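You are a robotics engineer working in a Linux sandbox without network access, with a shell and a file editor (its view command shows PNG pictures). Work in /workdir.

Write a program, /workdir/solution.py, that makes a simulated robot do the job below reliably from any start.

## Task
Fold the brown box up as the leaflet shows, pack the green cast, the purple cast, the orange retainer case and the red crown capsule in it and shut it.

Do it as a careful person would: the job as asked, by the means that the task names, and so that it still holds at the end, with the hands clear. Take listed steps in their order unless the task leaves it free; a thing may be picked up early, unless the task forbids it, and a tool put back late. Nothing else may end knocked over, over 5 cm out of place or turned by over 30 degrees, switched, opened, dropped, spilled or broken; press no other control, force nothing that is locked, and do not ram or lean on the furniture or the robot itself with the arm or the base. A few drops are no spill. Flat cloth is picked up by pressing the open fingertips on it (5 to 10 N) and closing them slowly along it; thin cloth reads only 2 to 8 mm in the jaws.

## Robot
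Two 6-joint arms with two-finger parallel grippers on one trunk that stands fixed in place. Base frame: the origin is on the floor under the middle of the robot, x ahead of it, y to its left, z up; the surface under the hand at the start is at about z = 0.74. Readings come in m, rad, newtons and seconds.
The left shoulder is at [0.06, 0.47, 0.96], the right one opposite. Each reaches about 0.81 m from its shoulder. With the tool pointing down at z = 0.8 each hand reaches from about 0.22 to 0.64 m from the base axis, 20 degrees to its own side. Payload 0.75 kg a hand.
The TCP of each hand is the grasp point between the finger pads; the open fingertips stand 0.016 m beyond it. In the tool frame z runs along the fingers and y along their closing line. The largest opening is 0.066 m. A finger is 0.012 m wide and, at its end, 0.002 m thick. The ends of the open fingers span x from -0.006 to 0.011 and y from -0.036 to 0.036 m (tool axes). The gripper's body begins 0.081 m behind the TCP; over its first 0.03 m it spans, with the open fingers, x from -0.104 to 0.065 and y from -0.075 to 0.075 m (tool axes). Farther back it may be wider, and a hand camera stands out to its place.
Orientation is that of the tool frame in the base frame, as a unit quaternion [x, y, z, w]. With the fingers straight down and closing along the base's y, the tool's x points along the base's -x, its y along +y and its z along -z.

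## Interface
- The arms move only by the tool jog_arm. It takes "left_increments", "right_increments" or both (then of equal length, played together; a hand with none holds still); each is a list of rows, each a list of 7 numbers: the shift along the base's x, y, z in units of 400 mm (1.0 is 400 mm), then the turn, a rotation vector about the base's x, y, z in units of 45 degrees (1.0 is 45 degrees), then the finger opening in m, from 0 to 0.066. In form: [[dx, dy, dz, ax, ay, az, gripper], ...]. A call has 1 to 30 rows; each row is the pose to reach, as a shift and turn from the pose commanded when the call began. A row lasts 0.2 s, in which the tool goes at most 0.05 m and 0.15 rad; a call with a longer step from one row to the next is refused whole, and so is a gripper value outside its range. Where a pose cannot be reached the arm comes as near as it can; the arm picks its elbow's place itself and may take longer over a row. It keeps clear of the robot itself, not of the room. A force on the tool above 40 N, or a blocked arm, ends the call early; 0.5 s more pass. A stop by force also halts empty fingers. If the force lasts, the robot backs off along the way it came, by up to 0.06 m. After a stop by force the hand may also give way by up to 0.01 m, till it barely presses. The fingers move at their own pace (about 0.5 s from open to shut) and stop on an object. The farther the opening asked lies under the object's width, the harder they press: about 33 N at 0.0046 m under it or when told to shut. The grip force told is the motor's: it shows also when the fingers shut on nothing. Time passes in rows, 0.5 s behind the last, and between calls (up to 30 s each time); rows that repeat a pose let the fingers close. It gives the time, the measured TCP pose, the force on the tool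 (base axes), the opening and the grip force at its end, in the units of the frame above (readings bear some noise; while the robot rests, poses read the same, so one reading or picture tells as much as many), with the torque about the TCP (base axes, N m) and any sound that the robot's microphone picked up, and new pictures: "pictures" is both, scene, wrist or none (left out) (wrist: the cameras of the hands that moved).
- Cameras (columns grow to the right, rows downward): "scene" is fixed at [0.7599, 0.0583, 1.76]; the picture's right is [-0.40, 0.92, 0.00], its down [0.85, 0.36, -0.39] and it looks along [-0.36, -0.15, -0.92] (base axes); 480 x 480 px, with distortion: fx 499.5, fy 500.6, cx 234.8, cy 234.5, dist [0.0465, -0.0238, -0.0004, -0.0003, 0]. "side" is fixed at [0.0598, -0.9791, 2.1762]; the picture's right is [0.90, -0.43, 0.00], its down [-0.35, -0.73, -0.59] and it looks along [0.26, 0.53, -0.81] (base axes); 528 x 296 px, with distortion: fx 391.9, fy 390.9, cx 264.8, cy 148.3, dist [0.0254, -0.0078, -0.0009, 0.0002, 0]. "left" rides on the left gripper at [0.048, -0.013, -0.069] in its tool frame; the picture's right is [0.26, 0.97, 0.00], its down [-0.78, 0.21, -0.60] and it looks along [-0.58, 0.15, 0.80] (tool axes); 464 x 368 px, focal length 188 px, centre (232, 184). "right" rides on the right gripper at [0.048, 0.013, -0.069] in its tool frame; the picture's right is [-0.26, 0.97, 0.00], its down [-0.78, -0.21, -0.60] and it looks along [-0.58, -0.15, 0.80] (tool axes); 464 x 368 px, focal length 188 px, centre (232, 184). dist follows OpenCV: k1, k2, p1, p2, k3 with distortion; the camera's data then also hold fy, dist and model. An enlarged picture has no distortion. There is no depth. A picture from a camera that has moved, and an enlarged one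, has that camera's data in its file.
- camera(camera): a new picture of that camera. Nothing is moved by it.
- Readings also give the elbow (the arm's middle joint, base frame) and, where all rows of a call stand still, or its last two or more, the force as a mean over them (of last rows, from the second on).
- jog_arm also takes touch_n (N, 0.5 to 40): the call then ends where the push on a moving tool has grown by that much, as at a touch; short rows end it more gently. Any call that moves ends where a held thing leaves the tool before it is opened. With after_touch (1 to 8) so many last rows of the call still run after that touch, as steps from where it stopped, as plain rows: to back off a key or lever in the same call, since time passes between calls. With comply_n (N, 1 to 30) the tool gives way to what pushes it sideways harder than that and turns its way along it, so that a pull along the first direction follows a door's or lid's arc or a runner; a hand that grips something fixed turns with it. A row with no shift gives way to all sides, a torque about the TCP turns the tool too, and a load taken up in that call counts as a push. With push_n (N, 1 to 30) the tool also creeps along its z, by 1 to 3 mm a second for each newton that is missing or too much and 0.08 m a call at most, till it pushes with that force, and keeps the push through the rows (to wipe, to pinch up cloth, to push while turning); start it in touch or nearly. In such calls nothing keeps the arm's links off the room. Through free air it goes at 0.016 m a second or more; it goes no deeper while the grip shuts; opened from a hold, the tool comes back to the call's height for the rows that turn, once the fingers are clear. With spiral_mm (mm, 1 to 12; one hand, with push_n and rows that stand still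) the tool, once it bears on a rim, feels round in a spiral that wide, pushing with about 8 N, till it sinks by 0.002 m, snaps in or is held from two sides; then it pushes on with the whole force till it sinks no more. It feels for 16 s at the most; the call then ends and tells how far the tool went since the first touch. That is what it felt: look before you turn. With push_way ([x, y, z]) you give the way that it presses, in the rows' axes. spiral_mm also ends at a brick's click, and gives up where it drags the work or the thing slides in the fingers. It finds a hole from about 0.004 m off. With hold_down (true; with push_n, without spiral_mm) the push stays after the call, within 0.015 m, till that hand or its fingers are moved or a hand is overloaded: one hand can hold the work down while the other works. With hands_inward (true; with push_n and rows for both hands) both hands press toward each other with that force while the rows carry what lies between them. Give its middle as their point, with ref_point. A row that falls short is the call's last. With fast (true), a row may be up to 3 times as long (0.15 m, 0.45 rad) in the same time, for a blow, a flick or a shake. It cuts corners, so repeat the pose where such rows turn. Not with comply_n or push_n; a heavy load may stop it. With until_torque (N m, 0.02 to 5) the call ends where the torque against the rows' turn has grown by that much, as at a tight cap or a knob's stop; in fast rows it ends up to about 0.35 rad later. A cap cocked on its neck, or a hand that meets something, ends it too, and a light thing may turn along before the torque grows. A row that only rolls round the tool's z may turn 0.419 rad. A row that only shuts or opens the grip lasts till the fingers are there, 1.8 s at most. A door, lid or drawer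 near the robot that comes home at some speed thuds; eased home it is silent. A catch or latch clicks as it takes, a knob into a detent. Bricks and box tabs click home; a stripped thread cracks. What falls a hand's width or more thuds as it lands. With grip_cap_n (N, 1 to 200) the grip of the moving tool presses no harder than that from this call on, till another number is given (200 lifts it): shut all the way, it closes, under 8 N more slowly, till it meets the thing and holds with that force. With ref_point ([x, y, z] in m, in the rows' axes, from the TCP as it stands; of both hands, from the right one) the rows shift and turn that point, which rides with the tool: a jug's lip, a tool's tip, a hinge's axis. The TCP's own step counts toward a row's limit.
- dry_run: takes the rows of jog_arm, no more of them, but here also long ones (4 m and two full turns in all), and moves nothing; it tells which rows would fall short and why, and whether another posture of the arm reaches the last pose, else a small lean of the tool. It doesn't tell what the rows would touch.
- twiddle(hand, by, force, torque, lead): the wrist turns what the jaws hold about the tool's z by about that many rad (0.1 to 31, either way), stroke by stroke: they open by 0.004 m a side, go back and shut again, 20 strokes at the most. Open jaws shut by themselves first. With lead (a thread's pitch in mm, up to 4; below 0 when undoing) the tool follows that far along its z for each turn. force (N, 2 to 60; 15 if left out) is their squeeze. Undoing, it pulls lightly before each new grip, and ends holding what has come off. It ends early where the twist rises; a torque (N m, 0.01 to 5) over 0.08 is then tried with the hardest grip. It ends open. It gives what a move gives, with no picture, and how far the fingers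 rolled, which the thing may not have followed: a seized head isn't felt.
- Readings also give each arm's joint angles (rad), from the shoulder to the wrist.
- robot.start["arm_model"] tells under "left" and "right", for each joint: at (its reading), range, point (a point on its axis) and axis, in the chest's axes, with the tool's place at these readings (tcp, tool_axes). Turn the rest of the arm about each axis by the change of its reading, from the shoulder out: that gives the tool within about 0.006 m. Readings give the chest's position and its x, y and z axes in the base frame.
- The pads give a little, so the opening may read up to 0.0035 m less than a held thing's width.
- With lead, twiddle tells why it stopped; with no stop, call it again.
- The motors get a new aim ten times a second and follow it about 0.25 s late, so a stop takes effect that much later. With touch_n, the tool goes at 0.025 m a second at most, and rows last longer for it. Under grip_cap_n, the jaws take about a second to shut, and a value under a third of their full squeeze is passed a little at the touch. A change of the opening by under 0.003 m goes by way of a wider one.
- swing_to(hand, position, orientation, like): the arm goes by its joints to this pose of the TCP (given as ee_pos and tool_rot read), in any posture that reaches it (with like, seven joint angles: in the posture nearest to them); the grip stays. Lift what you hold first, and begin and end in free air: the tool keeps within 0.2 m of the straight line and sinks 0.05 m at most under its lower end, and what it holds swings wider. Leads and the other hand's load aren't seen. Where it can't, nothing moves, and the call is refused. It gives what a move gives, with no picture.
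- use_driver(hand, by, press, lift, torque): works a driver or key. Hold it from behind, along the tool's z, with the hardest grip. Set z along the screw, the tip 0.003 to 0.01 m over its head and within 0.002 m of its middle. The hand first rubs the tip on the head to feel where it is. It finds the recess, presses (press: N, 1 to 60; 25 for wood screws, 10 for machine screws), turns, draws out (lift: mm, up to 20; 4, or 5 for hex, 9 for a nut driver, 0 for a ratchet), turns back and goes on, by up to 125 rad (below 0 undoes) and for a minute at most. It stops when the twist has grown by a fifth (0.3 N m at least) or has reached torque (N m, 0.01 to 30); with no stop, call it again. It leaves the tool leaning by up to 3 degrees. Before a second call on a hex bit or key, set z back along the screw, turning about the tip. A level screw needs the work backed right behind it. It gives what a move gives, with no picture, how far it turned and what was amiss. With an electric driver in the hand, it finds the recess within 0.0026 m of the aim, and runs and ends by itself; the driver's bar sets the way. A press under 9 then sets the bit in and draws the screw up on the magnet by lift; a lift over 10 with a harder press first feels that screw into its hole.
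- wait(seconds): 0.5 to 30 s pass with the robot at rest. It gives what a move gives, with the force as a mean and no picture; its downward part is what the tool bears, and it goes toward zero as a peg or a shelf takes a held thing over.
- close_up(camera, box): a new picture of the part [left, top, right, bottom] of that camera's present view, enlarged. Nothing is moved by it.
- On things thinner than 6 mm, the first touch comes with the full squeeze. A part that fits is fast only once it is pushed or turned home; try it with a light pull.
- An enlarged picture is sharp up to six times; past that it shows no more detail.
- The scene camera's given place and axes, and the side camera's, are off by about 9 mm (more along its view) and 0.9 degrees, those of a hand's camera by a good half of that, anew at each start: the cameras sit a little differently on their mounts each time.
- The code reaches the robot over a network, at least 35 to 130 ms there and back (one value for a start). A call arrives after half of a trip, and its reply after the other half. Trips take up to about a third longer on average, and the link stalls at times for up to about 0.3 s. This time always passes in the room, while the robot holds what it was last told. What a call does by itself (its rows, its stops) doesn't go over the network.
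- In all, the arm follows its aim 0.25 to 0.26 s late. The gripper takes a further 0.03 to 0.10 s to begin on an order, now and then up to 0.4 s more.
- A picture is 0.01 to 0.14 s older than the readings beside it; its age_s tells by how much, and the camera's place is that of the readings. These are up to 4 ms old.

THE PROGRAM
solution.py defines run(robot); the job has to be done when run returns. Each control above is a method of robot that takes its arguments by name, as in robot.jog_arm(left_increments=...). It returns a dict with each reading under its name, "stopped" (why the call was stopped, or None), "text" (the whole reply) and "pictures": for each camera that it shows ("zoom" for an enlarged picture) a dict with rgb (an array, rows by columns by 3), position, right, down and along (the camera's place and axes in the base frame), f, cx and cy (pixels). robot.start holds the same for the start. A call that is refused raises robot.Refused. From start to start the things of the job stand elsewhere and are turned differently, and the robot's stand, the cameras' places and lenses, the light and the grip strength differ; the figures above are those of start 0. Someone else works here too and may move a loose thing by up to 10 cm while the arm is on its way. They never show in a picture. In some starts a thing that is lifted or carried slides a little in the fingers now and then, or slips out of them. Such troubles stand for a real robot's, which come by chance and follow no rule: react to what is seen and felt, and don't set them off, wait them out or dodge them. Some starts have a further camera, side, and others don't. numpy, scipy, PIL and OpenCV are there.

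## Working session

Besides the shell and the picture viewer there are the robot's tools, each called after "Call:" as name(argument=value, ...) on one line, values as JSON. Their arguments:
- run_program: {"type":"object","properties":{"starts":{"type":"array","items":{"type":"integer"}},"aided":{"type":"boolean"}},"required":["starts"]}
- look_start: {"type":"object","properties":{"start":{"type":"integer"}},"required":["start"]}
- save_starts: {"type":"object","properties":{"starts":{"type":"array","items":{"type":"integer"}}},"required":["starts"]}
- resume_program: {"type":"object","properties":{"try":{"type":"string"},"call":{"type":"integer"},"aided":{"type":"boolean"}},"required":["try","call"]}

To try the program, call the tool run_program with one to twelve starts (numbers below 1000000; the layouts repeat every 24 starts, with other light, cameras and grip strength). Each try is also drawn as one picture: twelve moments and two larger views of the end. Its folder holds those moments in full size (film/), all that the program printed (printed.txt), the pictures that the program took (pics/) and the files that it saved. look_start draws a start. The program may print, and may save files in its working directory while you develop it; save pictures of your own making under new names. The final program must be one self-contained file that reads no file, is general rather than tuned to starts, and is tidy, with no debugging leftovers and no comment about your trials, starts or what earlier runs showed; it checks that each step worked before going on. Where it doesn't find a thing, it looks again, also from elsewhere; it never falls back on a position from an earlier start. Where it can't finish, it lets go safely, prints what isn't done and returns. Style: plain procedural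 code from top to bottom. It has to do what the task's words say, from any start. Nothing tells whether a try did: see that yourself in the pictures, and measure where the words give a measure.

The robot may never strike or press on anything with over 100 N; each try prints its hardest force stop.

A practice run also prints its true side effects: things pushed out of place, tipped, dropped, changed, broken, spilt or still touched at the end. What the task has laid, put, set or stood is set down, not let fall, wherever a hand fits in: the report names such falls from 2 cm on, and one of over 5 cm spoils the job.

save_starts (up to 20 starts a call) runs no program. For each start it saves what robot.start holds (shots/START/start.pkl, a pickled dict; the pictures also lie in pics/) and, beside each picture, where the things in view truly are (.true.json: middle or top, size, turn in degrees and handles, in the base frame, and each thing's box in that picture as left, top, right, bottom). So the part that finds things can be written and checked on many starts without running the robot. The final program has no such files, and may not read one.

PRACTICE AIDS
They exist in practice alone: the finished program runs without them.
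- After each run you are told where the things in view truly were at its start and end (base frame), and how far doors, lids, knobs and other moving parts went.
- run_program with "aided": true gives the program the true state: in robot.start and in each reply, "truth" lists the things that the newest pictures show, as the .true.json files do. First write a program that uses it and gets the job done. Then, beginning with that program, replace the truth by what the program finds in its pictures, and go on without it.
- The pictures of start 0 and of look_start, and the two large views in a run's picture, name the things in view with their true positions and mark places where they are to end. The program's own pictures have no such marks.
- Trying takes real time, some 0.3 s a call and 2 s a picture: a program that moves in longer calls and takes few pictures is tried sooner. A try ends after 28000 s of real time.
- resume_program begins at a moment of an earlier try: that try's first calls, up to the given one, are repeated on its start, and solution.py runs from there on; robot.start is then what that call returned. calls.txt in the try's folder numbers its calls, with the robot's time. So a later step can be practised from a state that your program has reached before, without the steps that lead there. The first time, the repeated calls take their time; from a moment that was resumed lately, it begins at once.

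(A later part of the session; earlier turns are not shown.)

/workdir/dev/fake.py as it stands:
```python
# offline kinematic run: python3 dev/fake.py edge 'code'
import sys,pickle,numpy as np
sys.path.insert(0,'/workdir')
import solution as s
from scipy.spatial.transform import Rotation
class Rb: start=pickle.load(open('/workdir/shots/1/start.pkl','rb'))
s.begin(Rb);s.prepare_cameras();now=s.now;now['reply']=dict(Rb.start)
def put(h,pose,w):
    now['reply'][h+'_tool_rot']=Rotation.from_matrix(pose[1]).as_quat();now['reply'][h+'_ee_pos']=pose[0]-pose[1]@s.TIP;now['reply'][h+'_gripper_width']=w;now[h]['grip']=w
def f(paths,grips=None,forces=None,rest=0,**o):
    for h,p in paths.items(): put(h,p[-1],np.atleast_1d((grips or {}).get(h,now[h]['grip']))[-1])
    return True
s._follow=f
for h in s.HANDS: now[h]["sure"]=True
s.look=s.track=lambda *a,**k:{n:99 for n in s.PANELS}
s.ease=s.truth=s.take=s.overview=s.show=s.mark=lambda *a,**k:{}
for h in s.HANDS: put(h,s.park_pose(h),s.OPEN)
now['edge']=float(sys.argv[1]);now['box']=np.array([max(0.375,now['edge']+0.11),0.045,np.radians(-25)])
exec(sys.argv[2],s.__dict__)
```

```bash
cd /workdir && cat src/a_arm.py src/b_box.py
```

```text
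"""Fold a flat mailer blank into a box, pack four dental items in it and shut it."""
import cv2
import numpy as np
from scipy.optimize import least_squares
from scipy.spatial.transform import Rotation

HANDS = ("left", "right")
OPEN = 0.066
TABLE = 0.74
UP = np.array([0.0, 0.0, 1.0])

# What the program knows at present: the robot, its last reply, both arms and the box.
now = {}


class Trouble(Exception):
    """A step has not worked."""


# ---------------------------------------------------------------- arm geometry
# A pose is (point, axes). The point of a hand is midway between the ends of its fingers.

SHOULDER = {"left": np.array([0.06, 0.47, 0.96]), "right": np.array([0.06, -0.47, 0.96])}
UPPER, CRANK, FORE, WRIST = np.hypot(0.06, 0.3), np.arctan2(0.06, 0.3), 0.3, 0.2
TIP = np.array([0.003, 0.0, 0.016])
REACH = 0.597
STIFFNESS = np.array([170.0, 170.0, 250.0, 80.0, 80.0, 20.0])
FRICTION = np.array([0.003, 0.020, 0.008, 0.003, 0.004, 0.003])


def rx(degrees):
    c, s = np.cos(np.radians(degrees)), np.sin(np.radians(degrees))
    return np.array([[1, 0, 0], [0, c, -s], [0, s, c]])


def ry(degrees):
    c, s = np.cos(np.radians(degrees)), np.sin(np.radians(degrees))
    return np.array([[c, 0, s], [0, 1, 0], [-s, 0, c]])


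def rz(degrees):
    c, s = np.cos(np.radians(degrees)), np.sin(np.radians(degrees))
    return np.array([[c, -s, 0], [s, c, 0], [0, 0, 1]])


def turn(vector):
    return Rotation.from_rotvec(vector).as_matrix()


def turn_between(first, second):
    return Rotation.from_matrix(second @ first.T).as_rotvec()


def aim(heading, tilt, roll):
    """Tool axes: pointing down, leant by tilt towards heading, closing line turned by roll."""
    return rz(heading) @ ry(-tilt) @ rz(roll - heading) @ np.diag([-1.0, 1.0, -1.0])


def forward(hand, q):
    d = np.degrees(q)
    waist = rz(d[0])
    fore = waist @ ry(d[1] + d[2])
    axes = fore @ rz(d[3]) @ ry(d[4]) @ rz(d[5])
    wrist = SHOULDER[hand] + UPPER * (waist @ ry(d[1]))[:, 2] + FORE * fore[:, 2]
    return wrist + axes @ (TIP + WRIST * UP), axes


def wrist_offset(hand, pose):
    return pose[0] - pose[1] @ (TIP + WRIST * UP) - SHOULDER[hand]


def inverse(hand, pose):
    w = wrist_offset(hand, pose)
    bend = np.arccos(np.clip((w @ w - UPPER ** 2 - FORE ** 2) / (2 * UPPER * FORE), -1, 0.9995))
    waist = np.arctan2(w[1], w[0])
    lift = np.arctan2(np.hypot(w[0], w[1]), w[2])
    lift -= np.arctan2(FORE * np.sin(bend), UPPER + FORE * np.cos(bend))
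    m = (rz(np.degrees(waist)) @ ry(np.degrees(lift + bend))).T @ pose[1]
    return np.array([waist, lift, bend, np.arctan2(m[1, 2], m[0, 2]),
                     np.arccos(np.clip(m[2, 2], -1, 1)), np.arctan2(m[2, 1], -m[2, 0])])


def reachable(hand, pose, margin=0.0):
    q = inverse(hand, pose)
    return (np.linalg.norm(wrist_offset(hand, pose)) < REACH - margin
            and q[1] < 1.39 and q[4] < 2.17 - 5 * margin and abs(q[5]) < 3.0)


def jacobian(hand, q):
    point = forward(hand, q)[0]
    return np.stack([(forward(hand, q + 1e-5 * e)[0] - point) / 1e-5 for e in np.eye(6)], 1)


def sag(hand, q):
    """How far each joint hangs beyond its command."""
    return np.array([0, 0.010 + 0.022 * np.sin(q[1]), 0.007, 0, 0, 0]) + now[hand]["droop"]


# ---------------------------------------------------------------- motion

def read_pose(hand):
    axes = Rotation.from_quat(now["reply"][hand + "_tool_rot"]).as_matrix()
    return np.array(now["reply"][hand + "_ee_pos"]) + axes @ TIP, axes


def read_joints(hand):
    return inverse(hand, read_pose(hand))


def where(hand):
    """The hand's pose with the calibrated joint offsets taken into account."""
    return forward(hand, read_joints(hand) + now[hand]["offset"])


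def between(start, end, step=0.035, count=None):
    spin = turn_between(start[1], end[1])
    length = max(np.linalg.norm(end[0] - start[0]) / step, np.linalg.norm(spin) / min(0.11, 8 * step))
    count = count or max(1, int(np.ceil(length)))
    return [(start[0] + (end[0] - start[0]) * t, turn(spin * t) @ start[1])
            for t in np.arange(1, count + 1) / count]


def through(hand, poses, step=0.035):
    """Rows from where the hand is through the given poses."""
    path, last = [], where(hand)
    for pose in poses:
        path += between(last, pose, step)
        last = pose
    return path


def commands(hand, path, force):
    """Poses to command so that the soft, sticky joints follow the path and exert the force."""
    arm = now[hand]
    wanted = np.array([read_joints(hand)] + [inverse(hand, pose) - arm["offset"] for pose in path])
    way, anchor, result = np.zeros(6), wanted[0].copy(), []
    for i, q in enumerate(wanted[1:]):
        moved = np.abs(q - anchor) > 0.0015
        way[moved], anchor[moved] = np.sign(q - anchor)[moved], q[moved]
        torque = jacobian(hand, q).T @ force[i]
        drag = np.where(np.abs(torque) > 0.5, np.sign(torque), way) if not way.any() else way
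        result.append(forward(hand, q - sag(hand, q) + arm["friction"] * drag + torque / STIFFNESS))
    arm["wanted"], arm["way"] = wanted[-1], way
    return result


def send(orders, grips, **options):
    """Play commanded poses, in as many calls as they need."""
    rows = {hand: [now[hand]["command"]] for hand in orders}
    widths = {hand: [] for hand in orders}
    for i in range(max(map(len, orders.values()))):
        goals = {hand: poses[min(i, len(poses) - 1)] for hand, poses in orders.items()}
        count = 1 + int(max(max(np.linalg.norm(goal[0] - rows[hand][-1][0]) / 0.046,
                                np.linalg.norm(turn_between(rows[hand][-1][1], goal[1])) / 0.14)
                            for hand, goal in goals.items()))
        for hand, goal in goals.items():
            rows[hand] += between(rows[hand][-1], goal, count=count)
            widths[hand] += [grips[hand][min(i, len(grips[hand]) - 1)]] * count
    for first in range(0, max(map(len, widths.values())), 30):
        arguments = {}
        for hand in orders:
            origin, axes = now[hand]["command"]
            part = list(zip(rows[hand][first + 1:first + 31], widths[hand][first:]))
            arguments[hand + "_increments"] = [
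                np.r_[(p - r @ TIP - origin + axes @ TIP) / 0.4,
                      turn_between(axes, r) / (np.pi / 4), width].tolist() for (p, r), width in part]
            now[hand]["command"], now[hand]["grip"] = part[-1]
        now["reply"] = now["robot"].jog_arm(**arguments, **options)
        if now["reply"]["stopped"] or "out of reach" in now["reply"]["text"]:
            share = 1 if "force" in str(now["reply"]["stopped"]) else 0.4
            for hand in orders:
                q = read_joints(hand)
                now[hand].update(command=forward(hand, q - share * sag(hand, q)), sure=False)
            return False
    return True


def follow(paths, grips=None, forces=None, rest=0, **options):
    """Move one hand or both along paths of poses."""
    orders, widths = {}, {}
    for hand, path in paths.items():
        if not all(reachable(hand, pose, -0.004) for pose in path):
            raise Trouble("a pose is out of the %s hand's reach" % hand)
        force = np.broadcast_to((forces or {}).get(hand, np.zeros(3)), (len(path), 3))
        orders[hand] = commands(hand, path, force)
        orders[hand] += orders[hand][-1:] * rest
        widths[hand] = np.atleast_1d((grips or {}).get(hand, now[hand]["grip"])).tolist()
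    return send(orders, widths, **options)


def move(hand, poses, step=0.035, grip=None, force=None, **options):
    return follow({hand: through(hand, poses, step)}, None if grip is None else {hand: grip},
                  None if force is None else {hand: force}, **options)


def ease(hand, force):
    """Stay in place with just this force, so that the joints' friction holds the hand."""
    q = read_joints(hand)
    order = forward(hand, q - sag(hand, q) + jacobian(hand, q).T @ force / STIFFNESS)
    send({hand: [order] * 2}, {hand: [now[hand]["grip"]]})


def swing(hand, pose):
    """Go by the joints to a pose in free air; this also makes the commanded pose known."""
    q = inverse(hand, pose)
    like = np.r_[q[0], q[1] - CRANK, 0, q[2] + CRANK, q[3:]]
    like[[0, 4, 6]] *= 1 if hand == "right" else -1
    now["reply"] = now["robot"].swing_to(
        hand=hand, position=(pose[0] - pose[1] @ TIP).tolist(),
        orientation=Rotation.from_matrix(pose[1]).as_quat().tolist(), like=like.tolist())
    now[hand].update(command=pose, sure=True)


def park_pose(hand):
    side = 1 if hand == "left" else -1
    return np.array([0.27, 0.42 * side, 0.98]), aim(0, 0, 0)


def begin(robot):
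    now.update(robot=robot, reply=robot.start)
    for hand in HANDS:
        now[hand] = {"offset": np.zeros(6), "mount": np.zeros(6), "droop": np.zeros(6),
                     "friction": FRICTION.copy(), "command": read_pose(hand), "sure": False,
                     "grip": float(np.clip(robot.start[hand + "_gripper_width"], 0, OPEN))}


# ---------------------------------------------------------------- the box
# Box axes: x across the base, y from the front wall to the lid, z up from the table.
# The near side is at -x and the far side at +x. Angles are 0 when flat and 90 when shut.

CARD = 0.003
PANELS = {}
SIDES = {-1: "near", 1: "far"}


def add_panel(name, parent, pivot, axis, corners):
    """A convex piece of card; pivot and corners are millimetres on the flat blank."""
    corners = cv2.convexHull(np.array(corners, "f4"))[:, 0].astype(float) / 1000
    points, tangents, normals, limits = [], [], [-UP, UP], [0, CARD]
    for a, b in zip(corners, np.roll(corners, -1, 0)):
        length = np.linalg.norm(b - a)
        along = (b - a) / length
        normals.append([along[1], -along[0], 0])
        limits.append(along[1] * a[0] - along[0] * a[1])
        for s in np.arange(0.003, length - 0.002, 0.004) if length > 0.009 else []:
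            points += [[*(a + along * s), 0], [*(a + along * s), CARD]]
            tangents += [[*along, 0]] * 2
    PANELS[name] = {"parent": parent, "pivot": np.r_[np.array(pivot) / 1000, CARD / 2], "axis": np.r_[axis, 0],
                    "corners": corners, "points": np.reshape(points, (-1, 3)),
                    "tangents": np.reshape(tangents, (-1, 3)), "normals": np.array(normals), "limits": np.array(limits)}


def both(corners):
    return corners + [(-x, y) for x, y in corners]


add_panel("base", None, (0, 0), (1, 0), both([(91.5, 81.6), (91.5, -81.6)]))
add_panel("front wall", "base", (0, -81.6), (-1, 0), both([(93, -81.6), (93, -126.5)]))
add_panel("wall top", "front wall", (0, -126.5), (-1, 0), both([(89.2, -126.5), (89.2, -133.3)]))
add_panel("inner wall", "wall top", (0, -133.3), (-1, 0), both([(89.2, -133.3), (86, -177)]))
add_panel("back wall", "base", (0, 81.6), (1, 0), both([(92, 81.6), (92, 126.5)]))
add_panel("lid", "back wall", (0, 126.5), (1, 0), both([(87.8, 126.5), (87.8, 281)]))
add_panel("flap", "lid", (0, 280.3), (1, 0), both([(82.8, 280.3), (70.9, 318.2)]))
for sign, word in SIDES.items():
    for title, holder, hinge, way, shape in (
            ("side", "base", (91.5, 0), (0, -sign), [(91.5, 79.4), (136.7, 79.4), (136.7, -79.4), (91.5, -79.4)]),
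            ("front ear", word + " side", (0, -78.2), (-1, 0),
             [(94.7, -78.2), (135, -78.2), (135, -117.5), (124.9, -137.4), (94.7, -137.4)]),
            ("back ear", word + " side", (0, 78.2), (1, 0),
             [(94.8, 78.2), (135, 78.2), (135, 111.2), (124.9, 131), (94.8, 131)]),
            ("wing", "lid", (86.7, 0), (0, -sign),
             [(86.7, 133), (94.8, 135.4), (102.1, 139.7), (110, 148.3), (117, 159.4), (124.4, 173.8),
              (124.4, 260), (86.7, 275)]),
            ("tab", "inner wall", (0, -177), (-1, 0), [(32.8, -177), (34.6, -180), (66.3, -180), (67.9, -177)])):
        add_panel(word + " " + title, holder, (sign * hinge[0], hinge[1]), way, [(sign * x, y) for x, y in shape])


def box_pose(place=None):
    x, y, yaw = now["box"] if place is None else place
    return np.array([x, y, TABLE]), rz(np.degrees(yaw))


def at(x, y, z):
    """A point given in box axes, in the base frame."""
    origin, axes = box_pose()
    return origin + axes @ np.array([x, y, z])


def panel_poses(place=None, angles=None):
    """For each panel, the pose that carries its points on the flat blank to where they are."""
    angles = {**now["angles"], **(angles or {})}
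    poses = {None: box_pose(place)}
    for name, panel in PANELS.items():
        origin, axes = poses[panel["parent"]]
        bent = axes @ turn(np.radians(angles.get(name, 0)) * panel["axis"])
        poses[name] = origin + (axes - bent) @ panel["pivot"], bent
    del poses[None]
    return poses


def cast_rays(poses, eye, targets):
    """How far along its way to each target a ray meets the box (1 is at the target), and on which face."""
    nearest, faces = np.full(len(targets), np.inf), np.full(len(targets), -1)
    for i, (name, (origin, axes)) in enumerate(poses.items()):
        normals = PANELS[name]["normals"] @ axes.T
        speed = (targets - eye) @ normals.T
        share = (PANELS[name]["limits"] - normals @ (eye - origin)) / np.where(speed == 0, 1e-12, speed)
        entries = np.where(speed < 0, share, 0)
        enter, leave = entries.max(1), np.where(speed >= 0, share, np.inf).min(1)
        hit = (enter < leave) & (enter < nearest)
        nearest[hit], faces[hit] = enter[hit], 16 * i + entries.argmax(1)[hit]
    return nearest, faces


def edge_points(poses, key="points"):
    """Samples along all edges of all panels, or the edges' directions there."""
    return np.vstack([PANELS[name][key] @ axes.T + origin * (key == "points") for name, (origin, axes) in poses.items()])
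```

```bash
cd /workdir && cat src/d_hands.py src/e_job.py
```

```text
# ---------------------------------------------------------------- what the hands do
# Points and tool axes given to these functions are in box axes.

def placed(point, axes):
    return at(*point), box_pose()[1] @ axes


def in_box(point):
    origin, axes = box_pose()
    return axes.T @ (point - origin)


def raised(pose, height):
    return pose[0] + height * UP, pose[1]


def within_reach(hand, pose):
    """The pose, drawn towards the shoulder if it lies too far."""
    w = wrist_offset(hand, pose)
    return pose[0] - w * max(0, 1 - (REACH - 0.015) / np.linalg.norm(w)), pose[1]


def travel(hand, pose, grip, height=0.09):
    """Go up to a safe height, across, and down to the pose."""
    here = where(hand)
    over = [within_reach(hand, raised(p, max(0, TABLE + height - p[0][2]))) for p in (here, pose)]
    if not now[hand].get("sure", True):
        move(hand, over[:1], 0.025)
        swing(hand, read_pose(hand))
    first = through(hand, over[:1], 0.025)
    path = first + between(*over) + between(over[1], pose, 0.025)
    follow({hand: path}, {hand: [now[hand]["grip"]] * len(first) + [grip]})


def press(hand, point, axes, force, height=0.09):
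    """Hold the card down with the shut fingers."""
    pose = placed(np.add(point, [0, 0, 0.006 * np.sqrt(1 - axes[2, 2] ** 2)]), axes)
    travel(hand, raised(pose, 0.01), 0.0, height)
    move(hand, [pose], 0.004)
    now[hand]["press"] = force
    follow({hand: [where(hand)] * 3}, forces={hand: np.outer([0.4, 0.7, 1], -force * UP)}, rest=1)


def release(hand, height=0.03):
    """Take the load off a pressing hand before lifting it, so that the box stays where it is."""
    pose, force = where(hand), now[hand]["press"]
    path = [pose] * 3 + between(pose, raised(pose, height), 0.01)
    shares = np.r_[0.6, 0.3, np.zeros(len(path) - 2)]
    follow({hand: path}, forces={hand: np.outer(shares, -force * UP)})


def park(hand, height=0.09):
    travel(hand, park_pose(hand), OPEN, height)


def slide_box(goal, contacts):
    """Drag the box to a new place with the hands pressing on it."""
    for hand, (point, axes) in contacts.items():
        press(hand, point, axes, 11)
    start = now["box"].copy()
    held = {hand: (in_box(where(hand)[0]), where(hand)[1]) for hand in contacts}
    count = 2 + int(np.abs((goal - start) * [1, 1, 0.15]).max() / 0.008)
    poses = [box_pose(start + (goal - start) * t) for t in np.arange(1, count + 1) / count]
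    paths = {hand: [(origin + turned @ point, axes) for origin, turned in poses] for hand, (point, axes) in held.items()}
    for pull in (5, 7, 9, 11):
        forces = {}
        for hand, path in paths.items():
            ways = np.diff([where(hand)[0]] + [point for point, _ in path], axis=0) * [1, 1, 0]
            forces[hand] = pull * ways / (np.linalg.norm(ways, axis=1, keepdims=True) + 1e-4) - 11 * UP
        follow(paths, forces=forces)
        paths = {hand: between(where(hand), path[-1], 0.005) for hand, path in paths.items()
                 if np.linalg.norm((where(hand)[0] - path[-1][0])[:2]) > 0.004}
        if not paths:
            break
    now["box"] = np.array(goal, float)
    for hand in contacts:
        ease(hand, -8 * UP)
        now[hand]["press"] = 8
    for hand in contacts:
        release(hand)


def fingertip(hand, way):
    """Where the inner corner of the finger on the tool's +y (way 1) or -y (way -1) side is, in box axes."""
    point, axes = where(hand)
    return in_box(point + axes[:, 1] * way * now["reply"][hand + "_gripper_width"] / 2)


def finger_at(point, axes, way, width):
    return placed(point - axes[:, 1] * way * width / 2, axes)


def catch_edge(hand, edge, outward, axes, push, height=0.09):
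    """Set the outer finger on the table beside an edge and slide it against the edge, or under it."""
    way = np.sign(axes[:, 1] @ outward)
    travel(hand, finger_at(edge + 0.009 * outward + 0.016 * UP, axes, way, OPEN), OPEN, height)
    move(hand, [finger_at(edge + 0.008 * outward, axes, way, OPEN)], 0.004, force=-3 * UP)
    start = fingertip(hand, way)
    end = start - outward * ((start - edge) @ outward + 0.001)
    force = -(push + 4) * box_pose()[1] @ outward - 7 * UP
    move(hand, [finger_at(end, axes, way, OPEN)], 0.003, force=force, rest=1)
    return fingertip(hand, way)


def polar(point, hinge):
    """Angle and radius of a point about a hinge: a point on it, the way at 0 degrees and the way at 90."""
    out, up = (point - hinge[0]) @ hinge[1], (point - hinge[0]) @ hinge[2]
    return (np.degrees(np.arctan2(up, out)) + 60) % 360 - 60, np.hypot(out, up)


def on_arc(hinge, angle, radius):
    return hinge[0] + radius * (np.cos(np.radians(angle)) * hinge[1] + np.sin(np.radians(angle)) * hinge[2])


def sweep(hand, hinge, way, stages):
    """Lead a fingertip round a hinge.

    A stage is the angle, the radius, the tool's axes, and the forces towards the hinge and round it.
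    """
    path, forces = [], []
    for (a0, r0, axes0, *f0), (a1, r1, axes1, *f1) in zip(stages, stages[1:]):
        spin = turn_between(axes0, axes1)
        count = 1 + int(max(np.hypot(np.radians(a1 - a0) * r1, r1 - r0) / (0.004 + r1 / 60), np.linalg.norm(spin) / 0.06))
        for t in np.arange(1, count + 1) / count:
            angle, (inward, onward) = a0 + (a1 - a0) * t, np.add(f0, np.subtract(f1, f0) * t)
            path.append(finger_at(on_arc(hinge, angle, r0 + (r1 - r0) * t), turn(spin * t) @ axes0, way, now[hand]["grip"]))
            forces.append(box_pose()[1] @ (on_arc(hinge, angle + 90, onward) - on_arc(hinge, angle, inward)))
    follow({hand: path}, forces={hand: np.array(forces)})
    return polar(fingertip(hand, way), hinge)


def hook_edge(hand, hinge, radius, axes, goal):
    """Lift an edge that lies on the table by the friction of a fingertip; gives the tip's angle and radius."""
    way = np.sign(axes[:, 1] @ hinge[1])
    for attempt, push in enumerate((6, 5, 7, 4, 6)):
        edge = on_arc(hinge, 0, radius)
        angle, start = polar(catch_edge(hand, edge, hinge[1], axes, push, 0.03 if attempt else 0.09), hinge)
        angle, end = sweep(hand, hinge, way, [(angle, start, axes, push, 0), (goal, start, axes, push + 0.5, 1.5)])
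        print("  hook", push, angle, start - radius, end - radius)
        if abs(start - radius) < 0.006 and end > start - 0.0035:
            return angle, end
    raise Trouble("the fingertip does not hold the card's edge")


def bend(hand, hinge, way, stages, seconds):
    """Sweep, push on until the last angle is reached, and stay there so that the crease sets."""
    goal, radius, axes, inward, onward = stages[-1]
    angle = sweep(hand, hinge, way, stages)[0]
    for attempt in range(3):
        print("  bend", angle, goal, onward)
        if angle > goal - 2.5:
            break
        onward += min(2.5, 0.7 + 0.2 * (goal - angle))
        angle = sweep(hand, hinge, way, [(angle, radius, axes, inward, onward), (goal, radius, axes, inward, onward)])[0]
    ease(hand, box_pose()[1] @ (on_arc(hinge, angle + 90, 0.75 * onward) - hinge[0]))
    truth(hinge[0], 0.1)
    now["robot"].wait(seconds=seconds)
    truth(hinge[0], 0.1)
    return angle


def rock_box(hand, wall, axes, pivot, spin):
    """Pinch a standing wall and tip the box about a crease that the other hand holds down, and back."""
    pose = placed(wall, axes)
    travel(hand, raised(pose, 0.04), 0.03)
    move(hand, [pose], 0.01)
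    follow({hand: [where(hand)] * 3}, {hand: 0.0})
    (point, axes), centre, spin = where(hand), at(*pivot), box_pose()[1] @ spin
    arc = [(centre + turn(spin * t) @ (point - centre), turn(spin * t) @ axes) for t in np.linspace(0, 1, 15)]
    follow({hand: arc[1:]}, forces={hand: 3 * UP})
    print("rocked", now["reply"][hand + "_gripper_width"], now["reply"][hand + "_grip_force"]); truth()
    now["robot"].wait(seconds=4)
    follow({hand: arc[-2:5:-1]})
    follow({hand: [arc[6]] * 3 + between(arc[6], raised(arc[6], 0.05), 0.015)}, {hand: 0.03})


# ---------------------------------------------------------------- the job

# Views of the flat blank for the right hand: place over the base, heading, tilt, roll.
VIEWS = [((0.0, -0.03, 0.21), 50, 12, 60), ((0.0, -0.06, 0.13), 90, 30, 90), ((0.03, -0.09, 0.10), 130, 25, 100),
         ((-0.05, -0.05, 0.12), 10, 35, 60), ((-0.03, -0.08, 0.12), 50, 10, -10), ((0.0, -0.05, 0.14), 80, 35, 170)]
X, Y = np.eye(3)[:2]


def find_table_edge(picture):
    """How far ahead the table begins: the first place behind which all is bright."""
    xs = np.arange(0.14, 0.38, 0.002)
    red = from_above(picture, xs, np.arange(-0.15, 0.3, 0.01), TABLE)[..., 0]
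    dark = red < 0.5 * np.percentile(red[-20:], 75)
    dark = cv2.morphologyEx(dark.astype("u1"), cv2.MORPH_OPEN, np.ones((3, 1)))
    edges = xs[::-1][dark[::-1].argmax(0)]
    edges = edges[edges < 0.35]
    return np.percentile(edges, 85) if len(edges) > 5 else 0.3


def survey():
    """Find the blank and calibrate both arms and all cameras on its outline."""
    for hand in HANDS:
        swing(hand, park_pose(hand))
    plain, tips = take("scene"), {}
    score, now["box"] = match_box(plain, np.array([0.4, 0, 0]), 180)
    pictures = [overview()]
    for hand, side in (("right", 1), ("left", -1)):
        for i, ((x, y, z), heading, tilt, roll) in enumerate(VIEWS):
            point = at(0, 0.0 if side > 0 else 0.06, 0) + [x, y * side, z]
            move(hand, [within_reach(hand, (point, aim(heading * side, tilt, roll * side)))], grip=OPEN, rest=1)
            pictures.append(take(hand))
            if i == 1:
                tips[hand] = find_fingertips(hand)
        move(hand, [park_pose(hand)])
    print(score, np.array(calibrate(pictures, tips, (30, 24, 14, 8, 5, 4))))
    now["edge"] = find_table_edge(plain)


def lean_for(hand, point):
    """Tool axes, in box axes, leaning away from the shoulder as far as the point needs."""
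    reach = at(*point) - SHOULDER[hand]
    heading = np.degrees(np.arctan2(reach[1], reach[0]))
    tilt = np.degrees(np.arcsin(np.clip((np.hypot(*reach[:2]) - 0.56) / 0.216, 0.3, 0.7)))
    return box_pose()[1].T @ aim(heading, tilt, heading)


def look(loose=()):
    score, place = match_box(take("scene"), now["box"], 45)
    if (np.abs(place - now["box"]) > [0.012, 0.012, 0.07]).any():
        print("refound", score, place, now["box"])
        now["box"] = place
    return track([overview()], loose, (24, 14, 8, 4, 3))


def place_blank(x, y, yaw):
    goal = np.array([x, y, np.radians(yaw)])
    for attempt in range(3):
        if (np.abs(goal - now["box"]) < [0.008, 0.01, 0.07]).all():
            return
        goal = goal + (goal - now["box"]) * [0.1, 0.1, 0.15]
        points = {"right": (0, -0.11, CARD), "left": (0, 0.19, CARD)}
        slide_box(goal, {hand: (point, lean_for(hand, point)) for hand, point in points.items()})
        for hand in HANDS:
            park(hand)
        look()
        goal = np.array([x, y, np.radians(yaw)])
        print("placed", now["box"], goal)


def crease_far_side():
    """Hold the far side down and lift the opposite edge, so that the far side stays a little raised."""
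    spot = (0.112, 0.04, CARD)
    press("right", spot, lean_for("right", spot), 20)
    hinge, axes = (np.array([0.0915, 0.066, 0.0015]), -X, UP), ry(-12) @ aim(0, 0, -90)
    angle, radius = hook_edge("left", hinge, 0.2282, axes, 7)
    print(sweep("left", hinge, -1, [(angle, radius, axes, 6.5, 1), (33, radius - 0.001, axes, 6.5, 3)])); truth()
    now["robot"].wait(seconds=4)
    sweep("left", hinge, -1, [(33, radius - 0.001, axes, 5, 0), (16, radius, axes, 3, 0), (16, radius + 0.012, axes, 0, 0)])
    release("right")


def fold_side(sign):
    """Get a finger under a side and bend it far past upright, so that it springs back to nearly upright."""
    hand, helper = ("right", "left") if sign > 0 else ("left", "right")
    along = -0.055 if sign > 0 else 0.06
    press(helper, (-0.01 * sign, -0.7 * along, CARD), aim(-90 * sign, 33, -90 * sign - 30), 24)
    lean = 12 + max(0, now["box"][0] - 0.375) * 300 * (sign > 0)
    low, high = (ry(tilt * sign) @ aim(90 * sign, lean, 90 * sign) for tilt in (20, 8))
    hinge = np.array([0.0915 * sign, along, 0.0015]), sign * X, UP
    angle, radius = polar(catch_edge(hand, on_arc(hinge, 0, 0.042), sign * X, low, 6), hinge)
    bend(hand, hinge, -1, [(angle, radius, low, 9, 2), (20, radius, low, 7, 6), (45, radius - 0.002, low, 3, 6),
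                           (75, 0.035, high, 0, 5), (130, 0.035, high, 0, 5), (147, 0.035, high, 0, 9)], 14)
    sweep(hand, hinge, -1, [(142, 0.035, high, 0, 4), (76, 0.037, high, 0, 0), (68, 0.06, high, 0, 0)])
    release(helper)
    now["angles"][SIDES[sign] + " side"] = 89


def wall_point(sign, along, height):
    """A point in the middle of a side's thickness, and the turn by which that side leans."""
    lean = ry(sign * (90 - now["angles"][SIDES[sign] + " side"]))
    return np.array([0.0915 * sign, along, 0.0015]) + lean @ UP * height, lean


def crease_near_side():
    """Hold the near side down and tip the box up by the far side."""
    press("left", (-0.112, 0.055, CARD), aim(-90, 20, -90), 20)
    point, lean = wall_point(1, 0.0, 0.02)
    axes = lean @ aim(90, 15 + max(0, now["box"][0] - 0.375) * 250, 90)
    rock_box("right", point, axes, (-0.0915, 0, 0.0015), np.radians(-37) * Y)
    release("left")


def fold_ear(sign, end):
    """Pinch an ear and twist it round into the box; end is -1 at the front and 1 at the back."""
    hand = "right" if end < 0 else "left"
    pivot = np.array([0.092 * sign, 0.0782 * end, 0.011])
    roll = -90 * end * sign
    tilt = np.degrees(np.arcsin(np.clip((np.hypot(*(at(*pivot) - SHOULDER[hand])[:2]) - 0.57) / 0.216, 0, 0.15)))

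    def pose(angle):
        spin = rz(angle * sign * end)
        return placed(pivot + spin @ Y * 0.036 * end, aim(-50 * end, tilt, roll + angle * sign * end))

    travel(hand, raised(pose(-15), 0.045), 0.055)
    move(hand, [pose(-15)], 0.012)
    follow({hand: [pose(-15)] * 3}, {hand: 0.0})
    print("pinched", now["reply"][hand + "_gripper_width"])
    follow({hand: [pose(angle) for angle in np.arange(-10, 141, 5)]})
    truth(pivot, 0.1)
    now["robot"].wait(seconds=15)
    follow({hand: [pose(angle) for angle in np.arange(133, 80, -7)]})
    follow({hand: [pose(84)] * 3 + between(pose(84), raised(pose(84), 0.05), 0.015)}, {hand: 0.025})
    now["angles"][SIDES[sign] + (" front ear" if end < 0 else " back ear")] = 84


def raise_front_wall():
    """Lift the front edge and plough under it until the front wall stands against the ears."""
    low, high = aim(90, 20, 0), aim(90, 10, 0)
    hinge = np.array([0, -0.0816, 0.0015]), -Y, UP
    angle, radius = hook_edge("right", hinge, 0.0954, low, 12)
    print(sweep("right", hinge, -1, [(angle, radius, low, 6, 2), (22, 0.091, low, 5, 3), (40, 0.089, low, 3, 3)])); truth((0, -0.08, 0), 0.13)
    print(sweep("right", hinge, -1, [(40, 0.089, low, 3, 3), (46, 0.06, low, 3, 4), (60, 0.042, low, 1, 5), (76, 0.04, high, 0, 4)])); truth((0, -0.08, 0), 0.13)
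    now["robot"].wait(seconds=4)
    sweep("right", hinge, -1, [(76, 0.04, high, 0, 2), (60, 0.07, high, 0, 0), (52, 0.115, high, 0, 0)])
    truth((0, -0.08, 0), 0.13)


def lead(hand, way, stages, step=0.005):
    """Lead a fingertip along straight lines; a stage is its place, the tool's axes, the opening and the force."""
    path, grips, forces = [], [], []
    for first, second in zip(stages, stages[1:]):
        rows = between((np.array(first[0]), first[1]), (np.array(second[0]), second[1]), step)
        for i, (point, axes) in enumerate(rows):
            t = (i + 1) / len(rows)
            grips.append(first[2] + (second[2] - first[2]) * t)
            path.append(finger_at(point, axes, way, grips[-1]))
            forces.append(box_pose()[1] @ np.add(first[3], np.subtract(second[3], first[3]) * t))
    follow({hand: path}, {hand: grips}, {hand: np.array(forces)})
    return fingertip(hand, way)


def roll_inner_wall():
    """Push the inner wall over the ears and down, and pinch it against the front wall until its tabs click."""
    stages = [((0, y / 1000, z / 1000), aim(90, tilt, 0), width / 1000, (0, onward, -down))
              for y, z, tilt, width, onward, down in (
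                  (-168, 52, 24, 0, 0, 0), (-120, 66, 24, 30, 0, 0), (-92, 88, 24, 56, 1, 0),
                  (-75, 87, 24, 56, 6, 3), (-61, 79, 24, 56, 4, 6), (-50, 64, 24, 56, 1, 7), (-48, 55, 22, 42, 0, 7),
                  (-48, 44, 14, 39, 0, 10), (-51, 32, 8, 34, 0, 9), (-59, 23, 3, 25, 0, 6), (-70, 18, 0, 13, 0, 3))]
    travel("right", finger_at(np.array(stages[0][0]), stages[0][1], 1, 0.0), 0.0, 0.11)
    for a, b in ((0, 3), (2, 4), (3, 5), (4, 6), (5, 7), (6, 8), (7, 9), (8, 10), (9, 11)):
        print(mm(lead("right", 1, stages[a:b])), now["reply"]["right_gripper_width"], now["reply"]["right_force"]); truth((0, -0.08, 0), 0.13)
    follow({"right": [where("right")] * 4}, {"right": 0.0})
    print(now["reply"]["right_gripper_width"]); truth((0, -0.08, 0), 0.13)
    pose = where("right")
    follow({"right": [pose] * 3 + between(pose, raised(pose, 0.06), 0.015)}, {"right": 0.035})
```

```bash
cd /workdir && cat src/c_see.py dev/dev.py dev/check.py dev/tail.py dev/fk.sh
```

```text
# ---------------------------------------------------------------- pictures

def given_pose(picture):
    axes = np.stack([picture["right"], picture["down"], picture["along"]], 1)
    return np.array(picture["position"], float), Rotation.from_matrix(axes).as_matrix()


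def take(camera, box=None):
    """A new picture, with what is needed to tell where it was taken from."""
    robot = now["robot"]
    reply = robot.close_up(camera=camera, box=box) if box else robot.camera(camera=camera)
    picture = dict(reply["pictures"]["zoom" if box else camera], camera=camera)
    picture["smooth"] = cv2.GaussianBlur(picture["rgb"].astype("f4"), (0, 0), 0.7)
    if camera in HANDS:
        point, axes = read_pose(camera)
        lens, lens_axes = given_pose(picture)
        nominal = now[camera]["lens"]
        axes = lens_axes @ nominal[1].T
        picture["joints"] = inverse(camera, (lens - axes @ nominal[0], axes))
    return picture


def camera_pose(picture, offset=None, mount=None):
    """Where the camera truly was, by the calibration."""
    camera = picture["camera"]
    mount = now[camera]["mount"] if mount is None else mount
    if camera not in HANDS:
        point, axes = given_pose(picture)
        return point + mount[:3], turn(mount[3:]) @ axes
    offset = now[camera]["offset"] if offset is None else offset
    point, axes = forward(camera, picture["joints"] + offset)
    lens, lens_axes = now[camera]["lens"]
    return point + axes @ (lens + mount[:3]), axes @ turn(mount[3:]) @ lens_axes


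def project(picture, pose, points):
    """Pixels and depths of points."""
    d = (np.atleast_2d(points) - pose[0]) @ pose[1]
    x, y = (d[:, :2] / np.maximum(d[:, 2:], 1e-3)).T
    if picture.get("dist") is not None:
        k = picture["dist"]
        r = np.minimum(x * x + y * y, 1.0)
        gain = 1 + k[0] * r + k[1] * r * r + k[4] * r ** 3
        x, y = (x * gain + 2 * k[2] * x * y + k[3] * (r + 2 * x * x),
                y * gain + 2 * k[3] * x * y + k[2] * (r + 2 * y * y))
    pixels = np.c_[picture["cx"] + picture["f"] * x, picture["cy"] + picture.get("fy", picture["f"]) * y]
    return pixels, d[:, 2]


def colours_at(picture, pixels):
    pixels = np.clip(pixels, -1e4, 1e4).astype("f4")
    return cv2.remap(picture["smooth"], pixels[..., 0], pixels[..., 1], cv2.INTER_LINEAR)


def from_above(picture, xs, ys, z):
    """The picture as a map of the level z; rows run along x and columns along y."""
    x, y = np.meshgrid(xs, ys, indexing="ij")
    pixels, depth = project(picture, camera_pose(picture), np.c_[x.ravel(), y.ravel(), np.full(x.size, z)])
    pixels[depth < 0.02] = -10
    return colours_at(picture, pixels.reshape(*x.shape, 2))


def redness(colours):
    return np.log((colours[..., 0] + 4) / (colours[..., 2] + 4))


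def outline(picture, pose, poses):
    """The edge samples that stand against the background in a picture: numbers, pixels, outward ways."""
    points, tangents = edge_points(poses), edge_points(poses, "tangents")
    height, width = picture["rgb"].shape[:2]
    pixels, depth = project(picture, pose, points)
    numbers = np.nonzero((depth > 0.03) & (pixels > 4).all(1) & (pixels < [width - 5, height - 5]).all(1))[0]
    points, tangents, pixels = points[numbers], tangents[numbers], pixels[numbers]
    aside = np.cross(points - pose[0], tangents)
    aside *= (depth[numbers] / picture["f"] / (np.linalg.norm(aside, axis=1) + 1e-9))[:, None]
    free = [cast_rays(poses, pose[0], points + shift * aside)[1] < 0 for shift in (0.02, -0.02, 5, -5)]
    good = (free[0] & free[2] & ~free[1]) | (free[1] & free[3] & ~free[0])
    along = project(picture, pose, points + 1e-3 * tangents)[0] - pixels
    across = np.c_[-along[:, 1], along[:, 0]] / (np.linalg.norm(along, axis=1, keepdims=True) + 1e-12)
    across *= np.sign(((project(picture, pose, points + aside)[0] - pixels) * across).sum(1) * (free[0] - 0.5))[:, None]
    return numbers[good], pixels[good], across[good]


def find_edges(picture, pose, poses, reach):
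    """Look across the expected outline, reach pixels either way, for the step from card to table."""
    numbers, pixels, across = outline(picture, pose, poses)
    if not len(numbers):
        return numbers, pixels, across
    steps, k = np.arange(-reach - 4, reach + 4.01, 0.5), 8
    line, along = pixels[:, None] + across[:, None] * steps[:, None], across[:, None, ::-1] * [1, -1]
    profile = sum(colours_at(picture, line + shift * along) for shift in (-1, 0, 1)) / 3
    red, blue, bright = redness(profile), profile[..., 2], profile[..., 0]
    valid = (bright[:, :-2 * k] > 45) & (bright[:, 2 * k:] > 70) & (red[:, :-2 * k] - red[:, 2 * k:] > 0.12)
    rise = blue[:, k + 1:1 - k] - blue[:, k - 1:-k - 1]
    best = np.where(valid, rise, 0).argmax(1)
    rows = np.arange(len(best))
    good = valid[rows, best] & (rise[rows, best] > 4) & (best > 0) & (best < rise.shape[1] - 1)
    best = np.clip(best, 1, rise.shape[1] - 2)
    a, b, c = (rise[rows, best + i] for i in (-1, 0, 1))
    shift = steps[k:-k][best] + 0.5 * np.clip(0.5 * (a - c) / (a - 2 * b + c - 1e-6), -1, 1)
    return numbers[good], (pixels + across * shift[:, None])[good], across[good]


def edge_errors(picture, pose, points, edges):
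    numbers, pixels, across = edges
    return ((project(picture, pose, points[numbers])[0] - pixels) * across).sum(1)


def match_box(picture, guess, span):
    """Search the table for the box's outline, turned by up to span degrees from a guess; gives match and place."""
    cell, eye = 0.004, camera_pose(picture)[0]
    xs, ys = np.arange(-0.05, 0.9, cell), np.arange(-0.6, 0.65, cell)
    colours = from_above(picture, xs, ys, TABLE)
    bright = colours[..., 0] > 0.3 * np.percentile(colours[..., 0], 97)
    table = np.median(redness(colours)[colours[..., 2] > np.percentile(colours[..., 2], 93)])
    brown = (np.clip((redness(colours) - table - 0.15) / 0.15, 0, 1) * bright).astype("f4")
    best, half = (-1, None), 90
    for yaw in guess[2] + np.radians(np.arange(-span, span + 1, 3.0)):
        shape = np.zeros((2 * half + 1, 2 * half + 1), "f4")
        for name, (origin, axes) in panel_poses((*guess[:2], yaw)).items():
            corners = PANELS[name]["corners"] @ axes[:, :2].T + origin
            corners += (corners - eye) * (corners[:, 2:] - TABLE) / (eye[2] - corners[:, 2:])
            corners = (corners[:, :2] - guess[:2]) / cell + half
            cv2.fillPoly(shape, [np.round(corners[:, ::-1] * 16).astype("i4")], 1, shift=4)
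        weights = 2 * shape - cv2.dilate(shape, np.ones((11, 11)))
        score = cv2.filter2D(brown, -1, weights / shape.sum(), borderType=cv2.BORDER_CONSTANT)
        i, j = np.unravel_index(score.argmax(), score.shape)
        if score[i, j] > best[0]:
            best = (score[i, j], np.array([xs[i], ys[j], yaw]))
    return best


def fingertip_corners(hand):
    """The two corners of the open fingers that the hand's camera sees best, in the tool's axes."""
    return np.array([[0.006, side * 0.033, -0.0015] for side in (-1, 1)])


def find_fingertips(hand):
    """Pixels of the fingertip corners; the background has to be bright."""
    plain, found = take(hand), []
    expected = project(plain, now[hand]["lens"], fingertip_corners(hand))[0]
    for (u, v), inward in zip(expected, (1, -1)):
        picture = take(hand, [int(u - 40), int(v - 32), int(u + 40), int(v + 32)])
        red = picture["smooth"][..., 0]
        dark = red < 0.5 * (np.percentile(red, 8) + np.percentile(red, 70))
        count, labels, stats, _ = cv2.connectedComponentsWithStats(dark.astype("u1"))
        rows, columns = np.nonzero(labels == 1 + stats[1:, cv2.CC_STAT_AREA].argmax())
        i = np.argmax(inward * (0.8 if (inward > 0) == (hand == "left") else 0.25) * columns - rows)
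        ray = np.array([columns[i] - picture["cx"], rows[i] - picture["cy"]]) / picture["f"]
        found.append(ray * plain["f"] + [plain["cx"], plain["cy"]])
    return plain, np.array(found)


def calibrate(pictures, tips, reaches):
    """Fit the blank's place, the joints' offsets and the cameras' mounts to pictures of the flat blank."""
    cameras = sorted({picture["camera"] for picture in pictures})
    spread = np.concatenate([[0.05, 0.05, 0.1]] + [
        [0.02, 0.012, 0.012, 0.05, 0.03, 0.03] + [0.004] * 3 + [0.007] * 3 if camera in HANDS
        else [1e-4] * 6 + [0.008] * 3 + [0.012] * 3 for camera in cameras])
    x = np.concatenate([now["box"]] + [np.r_[now[c]["offset"], now[c]["mount"]] for c in cameras])
    usual = np.r_[now["box"], np.zeros(len(x) - 3)]

    def pose_of(picture, x):
        part = x[3 + 12 * cameras.index(picture["camera"]):]
        return camera_pose(picture, part[:6], part[6:12])

    def errors(x, edges):
        points = edge_points(panel_poses(x[:3]))
        result = [edge_errors(picture, pose_of(picture, x), points, found) for picture, found in zip(pictures, edges)]
        for hand, (picture, pixels) in tips.items():
            mount, (lens, lens_axes) = x[9 + 12 * cameras.index(hand):], now[hand]["lens"]
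            seen = project(picture, (lens + mount[:3], turn(mount[3:6]) @ lens_axes), fingertip_corners(hand))[0]
            result += [(seen - pixels).ravel() / 2] * 40
        return np.concatenate(result + [(x - usual) / spread * 0.3] * 20)

    for reach in reaches:
        edges = [find_edges(picture, pose_of(picture, x), panel_poses(x[:3]), reach) for picture in pictures]
        fit = least_squares(errors, x, loss="cauchy", f_scale=reach / 4, x_scale=spread, args=(edges,), max_nfev=12)
        x = fit.x
    now["box"] = x[:3].copy()
    for i, camera in enumerate(cameras):
        now[camera]["offset"], now[camera]["mount"] = x[3 + 12 * i:9 + 12 * i], x[9 + 12 * i:15 + 12 * i]
    counts = [len(found[0]) for found in edges]
    return [(np.abs(part) < 1.2).sum() for part in np.split(fit.fun, np.cumsum(counts))[:-1]]


def track(pictures, loose=(), reaches=(14, 8, 4, 3)):
    """Fit the box's place and the angles of the loose panels to pictures; gives the edge samples that agree."""
    cameras = [camera_pose(picture) for picture in pictures]
    x = usual = np.r_[now["box"], [now["angles"].get(name, 0) for name in loose]]
    spread = np.array([0.01, 0.01, 0.05] + [15] * len(loose))

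    def errors(x, edges):
        points = edge_points(panel_poses(x[:3], dict(zip(loose, x[3:]))))
        return np.concatenate([edge_errors(picture, pose, points, found)
                               for picture, pose, found in zip(pictures, cameras, edges)] + [(x - usual) / spread])

    for reach in reaches:
        poses = panel_poses(x[:3], dict(zip(loose, x[3:])))
        edges = [find_edges(picture, pose, poses, reach) for picture, pose in zip(pictures, cameras)]
        fit = least_squares(errors, x, loss="cauchy", f_scale=reach / 3, x_scale=spread, args=(edges,), max_nfev=10)
        x = fit.x
    now["box"] = x[:3].copy()
    now["angles"].update(zip(loose, x[3:]))
    owners = np.concatenate([[name] * len(panel["points"]) for name, panel in PANELS.items()])
    owners = owners[np.concatenate([found[0] for found in edges])][np.abs(fit.fun[:-len(x)]) < 1.5]
    return {name: int((owners == name).sum()) for name in PANELS}


def overview(radius=0.27, middle=(0, 0.07, 0)):
    """An enlarged picture of the box from the scene camera."""
    plain = now["scene"]["picture"]
    pixels, depth = project(plain, camera_pose(plain), at(*middle))
    size = plain["rgb"].shape[1::-1]
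    half = int(min(radius * plain["f"] / depth[0], min(size) / 2))
    u, v = np.clip(pixels[0], half, np.array(size) - half).astype(int)
    return take("scene", [int(u - half), int(v - half), int(u + half), int(v + half)])


def prepare_cameras():
    now["angles"] = {}
    now["scene"] = {"offset": np.zeros(6), "mount": np.zeros(6), "picture": dict(now["robot"].start["pictures"]["scene"], camera="scene")}
    for hand in HANDS:
        point, axes = read_pose(hand)
        lens, lens_axes = given_pose(now["robot"].start["pictures"][hand])
        now[hand]["lens"] = axes.T @ (lens - point), axes.T @ lens_axes



import pickle, time
np.set_printoptions(suppress=True,precision=4,linewidth=170,legacy='1.25')
_send=send
def send(orders,grips,**o):
    ok=_send(orders,grips,**o);r=now['reply']
    for l in r['text'].split('\n'):
        if not l.startswith(('t:','left_','right_','stops so far','chest','left joints','right joints')): print('   >>',l[:250])
    return ok
def inbox(p):
    o,a=box_pose();return a.T@(p-o)
def mm(v): return (np.array(v)*1000).round(1)
def finger(h,side=0):
    p,R=where(h);return p+R[:,1]*side*now['reply'][h+'_gripper_width']/2
NAMES={'left':'near','right':'far'}
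def short(n):
    w=[NAMES.get(x,x) for x in n.split()[2:]]
    return ' '.join(w).replace('lid wing','wing').replace('lid flap','flap')
def truth(c=(0,0.07,0),radius=0.27,quiet=False,use=False):
    plain=now['scene']['picture'];px,d=project(plain,camera_pose(plain),at(*c));half=int(min(radius*plain['f']/d[0],240))
    u,v=np.clip(px[0],half,480-half)
    r=now['robot'].close_up(camera='scene',box=[int(u-half),int(v-half),int(u+half),int(v+half)])
    T={t['name']:t for t in r.get('truth',[])};b=T.get('brown box')
    A={short(n):t['now'] for n,t in T.items() if 'now' in t}
    if use: now['angles'].update(A)
    if not quiet: print('      T',b and (b['centre'],b['yaw'],b['tilt']),' '.join('%s=%.0f'%(''.join(w[0] for w in n.split()) if ' ' in n else n,a) for n,a in A.items() if abs(a)>1.5))
    return A
def show(pic,name):
    im=pic['rgb'][...,::-1].copy();im=cv2.resize(im,None,fx=2,fy=2,interpolation=cv2.INTER_CUBIC);pose=camera_pose(pic);P=panel_poses();pts=edge_points(P)
    vis=cast_rays(P,pose[0],pts)[0]>0.999;px,d=project(pic,pose,pts[vis])
    for u,v in px[d>0.02]:
        if abs(u)<2000 and abs(v)<2000: cv2.circle(im,(int(2*u+1),int(2*v+1)),1,(255,0,0),-1)
    for u,v in find_edges(pic,pose,P,3)[1]: cv2.circle(im,(int(2*u+1),int(2*v+1)),1,(0,255,0),-1)
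    cv2.imwrite(name+'.png',im)
def state():
    S={k:({a:b for a,b in v.items() if a!='picture'} if isinstance(v,dict) else v) for k,v in now.items() if k not in('robot','reply')}
    S['scene']['picture']={k:(v[...,:0] if k=='rgb' else v) for k,v in now['scene']['picture'].items() if k!='smooth'}
    return S
def mark(name):
    r=now['robot'].wait(seconds=0.5);S=state();S['at']=np.r_[r['left_ee_pos'],r['right_ee_pos'],r['t']]
    pickle.dump(S,open(f'state_{name}.pkl','wb'));print('MARK',name,'t',r['t'])
def restore(robot):
    import base64
    r=robot.start;at_=np.r_[r['left_ee_pos'],r['right_ee_pos'],r['t']]
    S=min((pickle.loads(base64.b64decode(b)) for b in BLOBS),key=lambda S:np.abs((S['at']-at_)*([1]*6+[0.001])).sum())
    now.update(S);now.update(robot=robot,reply=robot.start)
def bx(R): return box_pose()[1]@R
def fp(P,R,side,w=OPEN): return (P-side*R[:,1]*w/2,R)

# gripper as boxes in the hand's frame (origin midway between the fingertip ends)
def gboxes(w):
    B={'rail':([-0.033,-0.052,-0.135],[0.03,0.052,-0.097]),'dummy':([-0.107,-0.022,-0.145],[-0.03,0.022,-0.097]),
       'cam':([0.035,-0.028,-0.105],[0.062,0.028,-0.078]),'motor':([-0.03,-0.03,-0.24],[0.03,0.03,-0.135])}
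    return {k:(np.array(a),np.array(b)) for k,(a,b) in B.items()}
def gpoints(w):
    P={}
    for k,(a,b) in gboxes(w).items():
        g=np.stack(np.meshgrid(*[np.linspace(a[i],b[i],max(2,int((b[i]-a[i])/0.008))) for i in range(3)],indexing='ij'),-1).reshape(-1,3)
        P[k]=g[((g==a)|(g==b)).any(1)]
    F=[]
    for d in np.r_[0:0.03:0.002,0.03:0.1:0.005]:
        hx=min(0.006+0.36*d,0.03);yi=min(0.105*d,0.008);yo=0.002+0.385*d
        for s in(-1,1):
            for x in np.linspace(-hx,hx,7):
                for y in (yi,(yi+yo)/2,yo): F.append([x,s*(w/2+y),-d])
    F=np.array(F);P['tip']=F[F[:,2]>-0.03];P['finger']=F[F[:,2]<=-0.03];return P
def clearance(hand,pose,w,other=None,angles=None):
    out={};PP=panel_poses(angles=angles)
    for k,g in gpoints(w).items():
        p=g@pose[1].T+pose[0]
        out[k,'table']=(p[:,2]-TABLE).min()
        out[k,'platform']=np.maximum(p[:,0]-0.17,p[:,2]-0.83).min()-0.015
        out[k,'tray']=np.maximum(p[:,1]+0.195,p[:,2]-0.773).min()
        for n,(o,a) in PP.items(): out[k,n]=(((p-o)@a)@PANELS[n]['normals'].T-PANELS[n]['limits']).max(1).min()
        if other:
            q=(p-other[0])@other[1]
            for k2,(a,b) in {**gboxes(0),'fingers':(np.array([-0.02,-0.03,-0.1]),np.array([0.02,0.03,-0.03]))}.items(): out[k,'other '+k2]=np.linalg.norm(np.maximum(0,np.maximum(a-q,q-b)),axis=1).min()-0.015
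    return out
_follow=follow
CHECK=[True]
def follow(paths,grips=None,forces=None,rest=0,**o):
    for h,path in paths.items():
        if not CHECK[0]: break
        G=np.atleast_1d((grips or {}).get(h,now[h]['grip']));oh=[x for x in HANDS if x!=h][0];worst={}
        for i in sorted(set(range(0,len(path),3))|{len(path)-1}):
            op=paths[oh][min(i,len(paths[oh])-1)] if oh in paths else where(oh)
            for k,v in clearance(h,path[i],G[min(i,len(G)-1)],op).items(): worst[k]=min(v,worst.get(k,9))
        bad={k:v for k,v in worst.items() if v<(-0.0025 if k[0]=='finger' and ('ear' in k[1] or 'side' in k[1]) else 0.003) and not(k[0]=='tip' and not k[1].startswith('other'))}
        Q=np.array([inverse(h,p) for p in path]);rr=max(np.linalg.norm(wrist_offset(h,p)) for p in path)
        import inspect
        who='<'.join(f.function for f in inspect.stack()[1:4])
        if bad or rr>REACH-0.005 or Q[:,4].max()>2.12 or abs(Q[:,5]).max()>2.9 or Q[:,1].max()>1.36: print('  !!',h,who,'reach %.3f pitch %.2f roll %.2f lift %.2f'%(rr,Q[:,4].max(),abs(Q[:,5]).max(),Q[:,1].max()),' '.join('%s/%s %.0f'%(a,b,v*1000) for (a,b),v in bad.items()))
    return _follow(paths,grips,forces,rest,**o)
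_run=run
def run(robot):
    import sys,builtins
    log=open('log.txt','w');_p=builtins.print
    def p(*a,**k):
        a=[np.round(x,4) if isinstance(x,(float,tuple)) and not isinstance(x,str) and all(isinstance(y,float) for y in (x if isinstance(x,tuple) else [x])) else x for x in a]
        _p(*a,file=log,**k);log.flush()
    globals()['print']=p
    try: _run(robot)
    except Trouble as e: _p('TROUBLE',e);p('TROUBLE',e)
#!/bin/bash
# usage: fk.sh edge 'code'
python3 /workdir/dev/fake.py $1 "
class R:
    def wait(self,**k): return now['reply']
now['robot']=R()
$2" 2>&1 | grep -E '!!|Error|Trouble|line'
```

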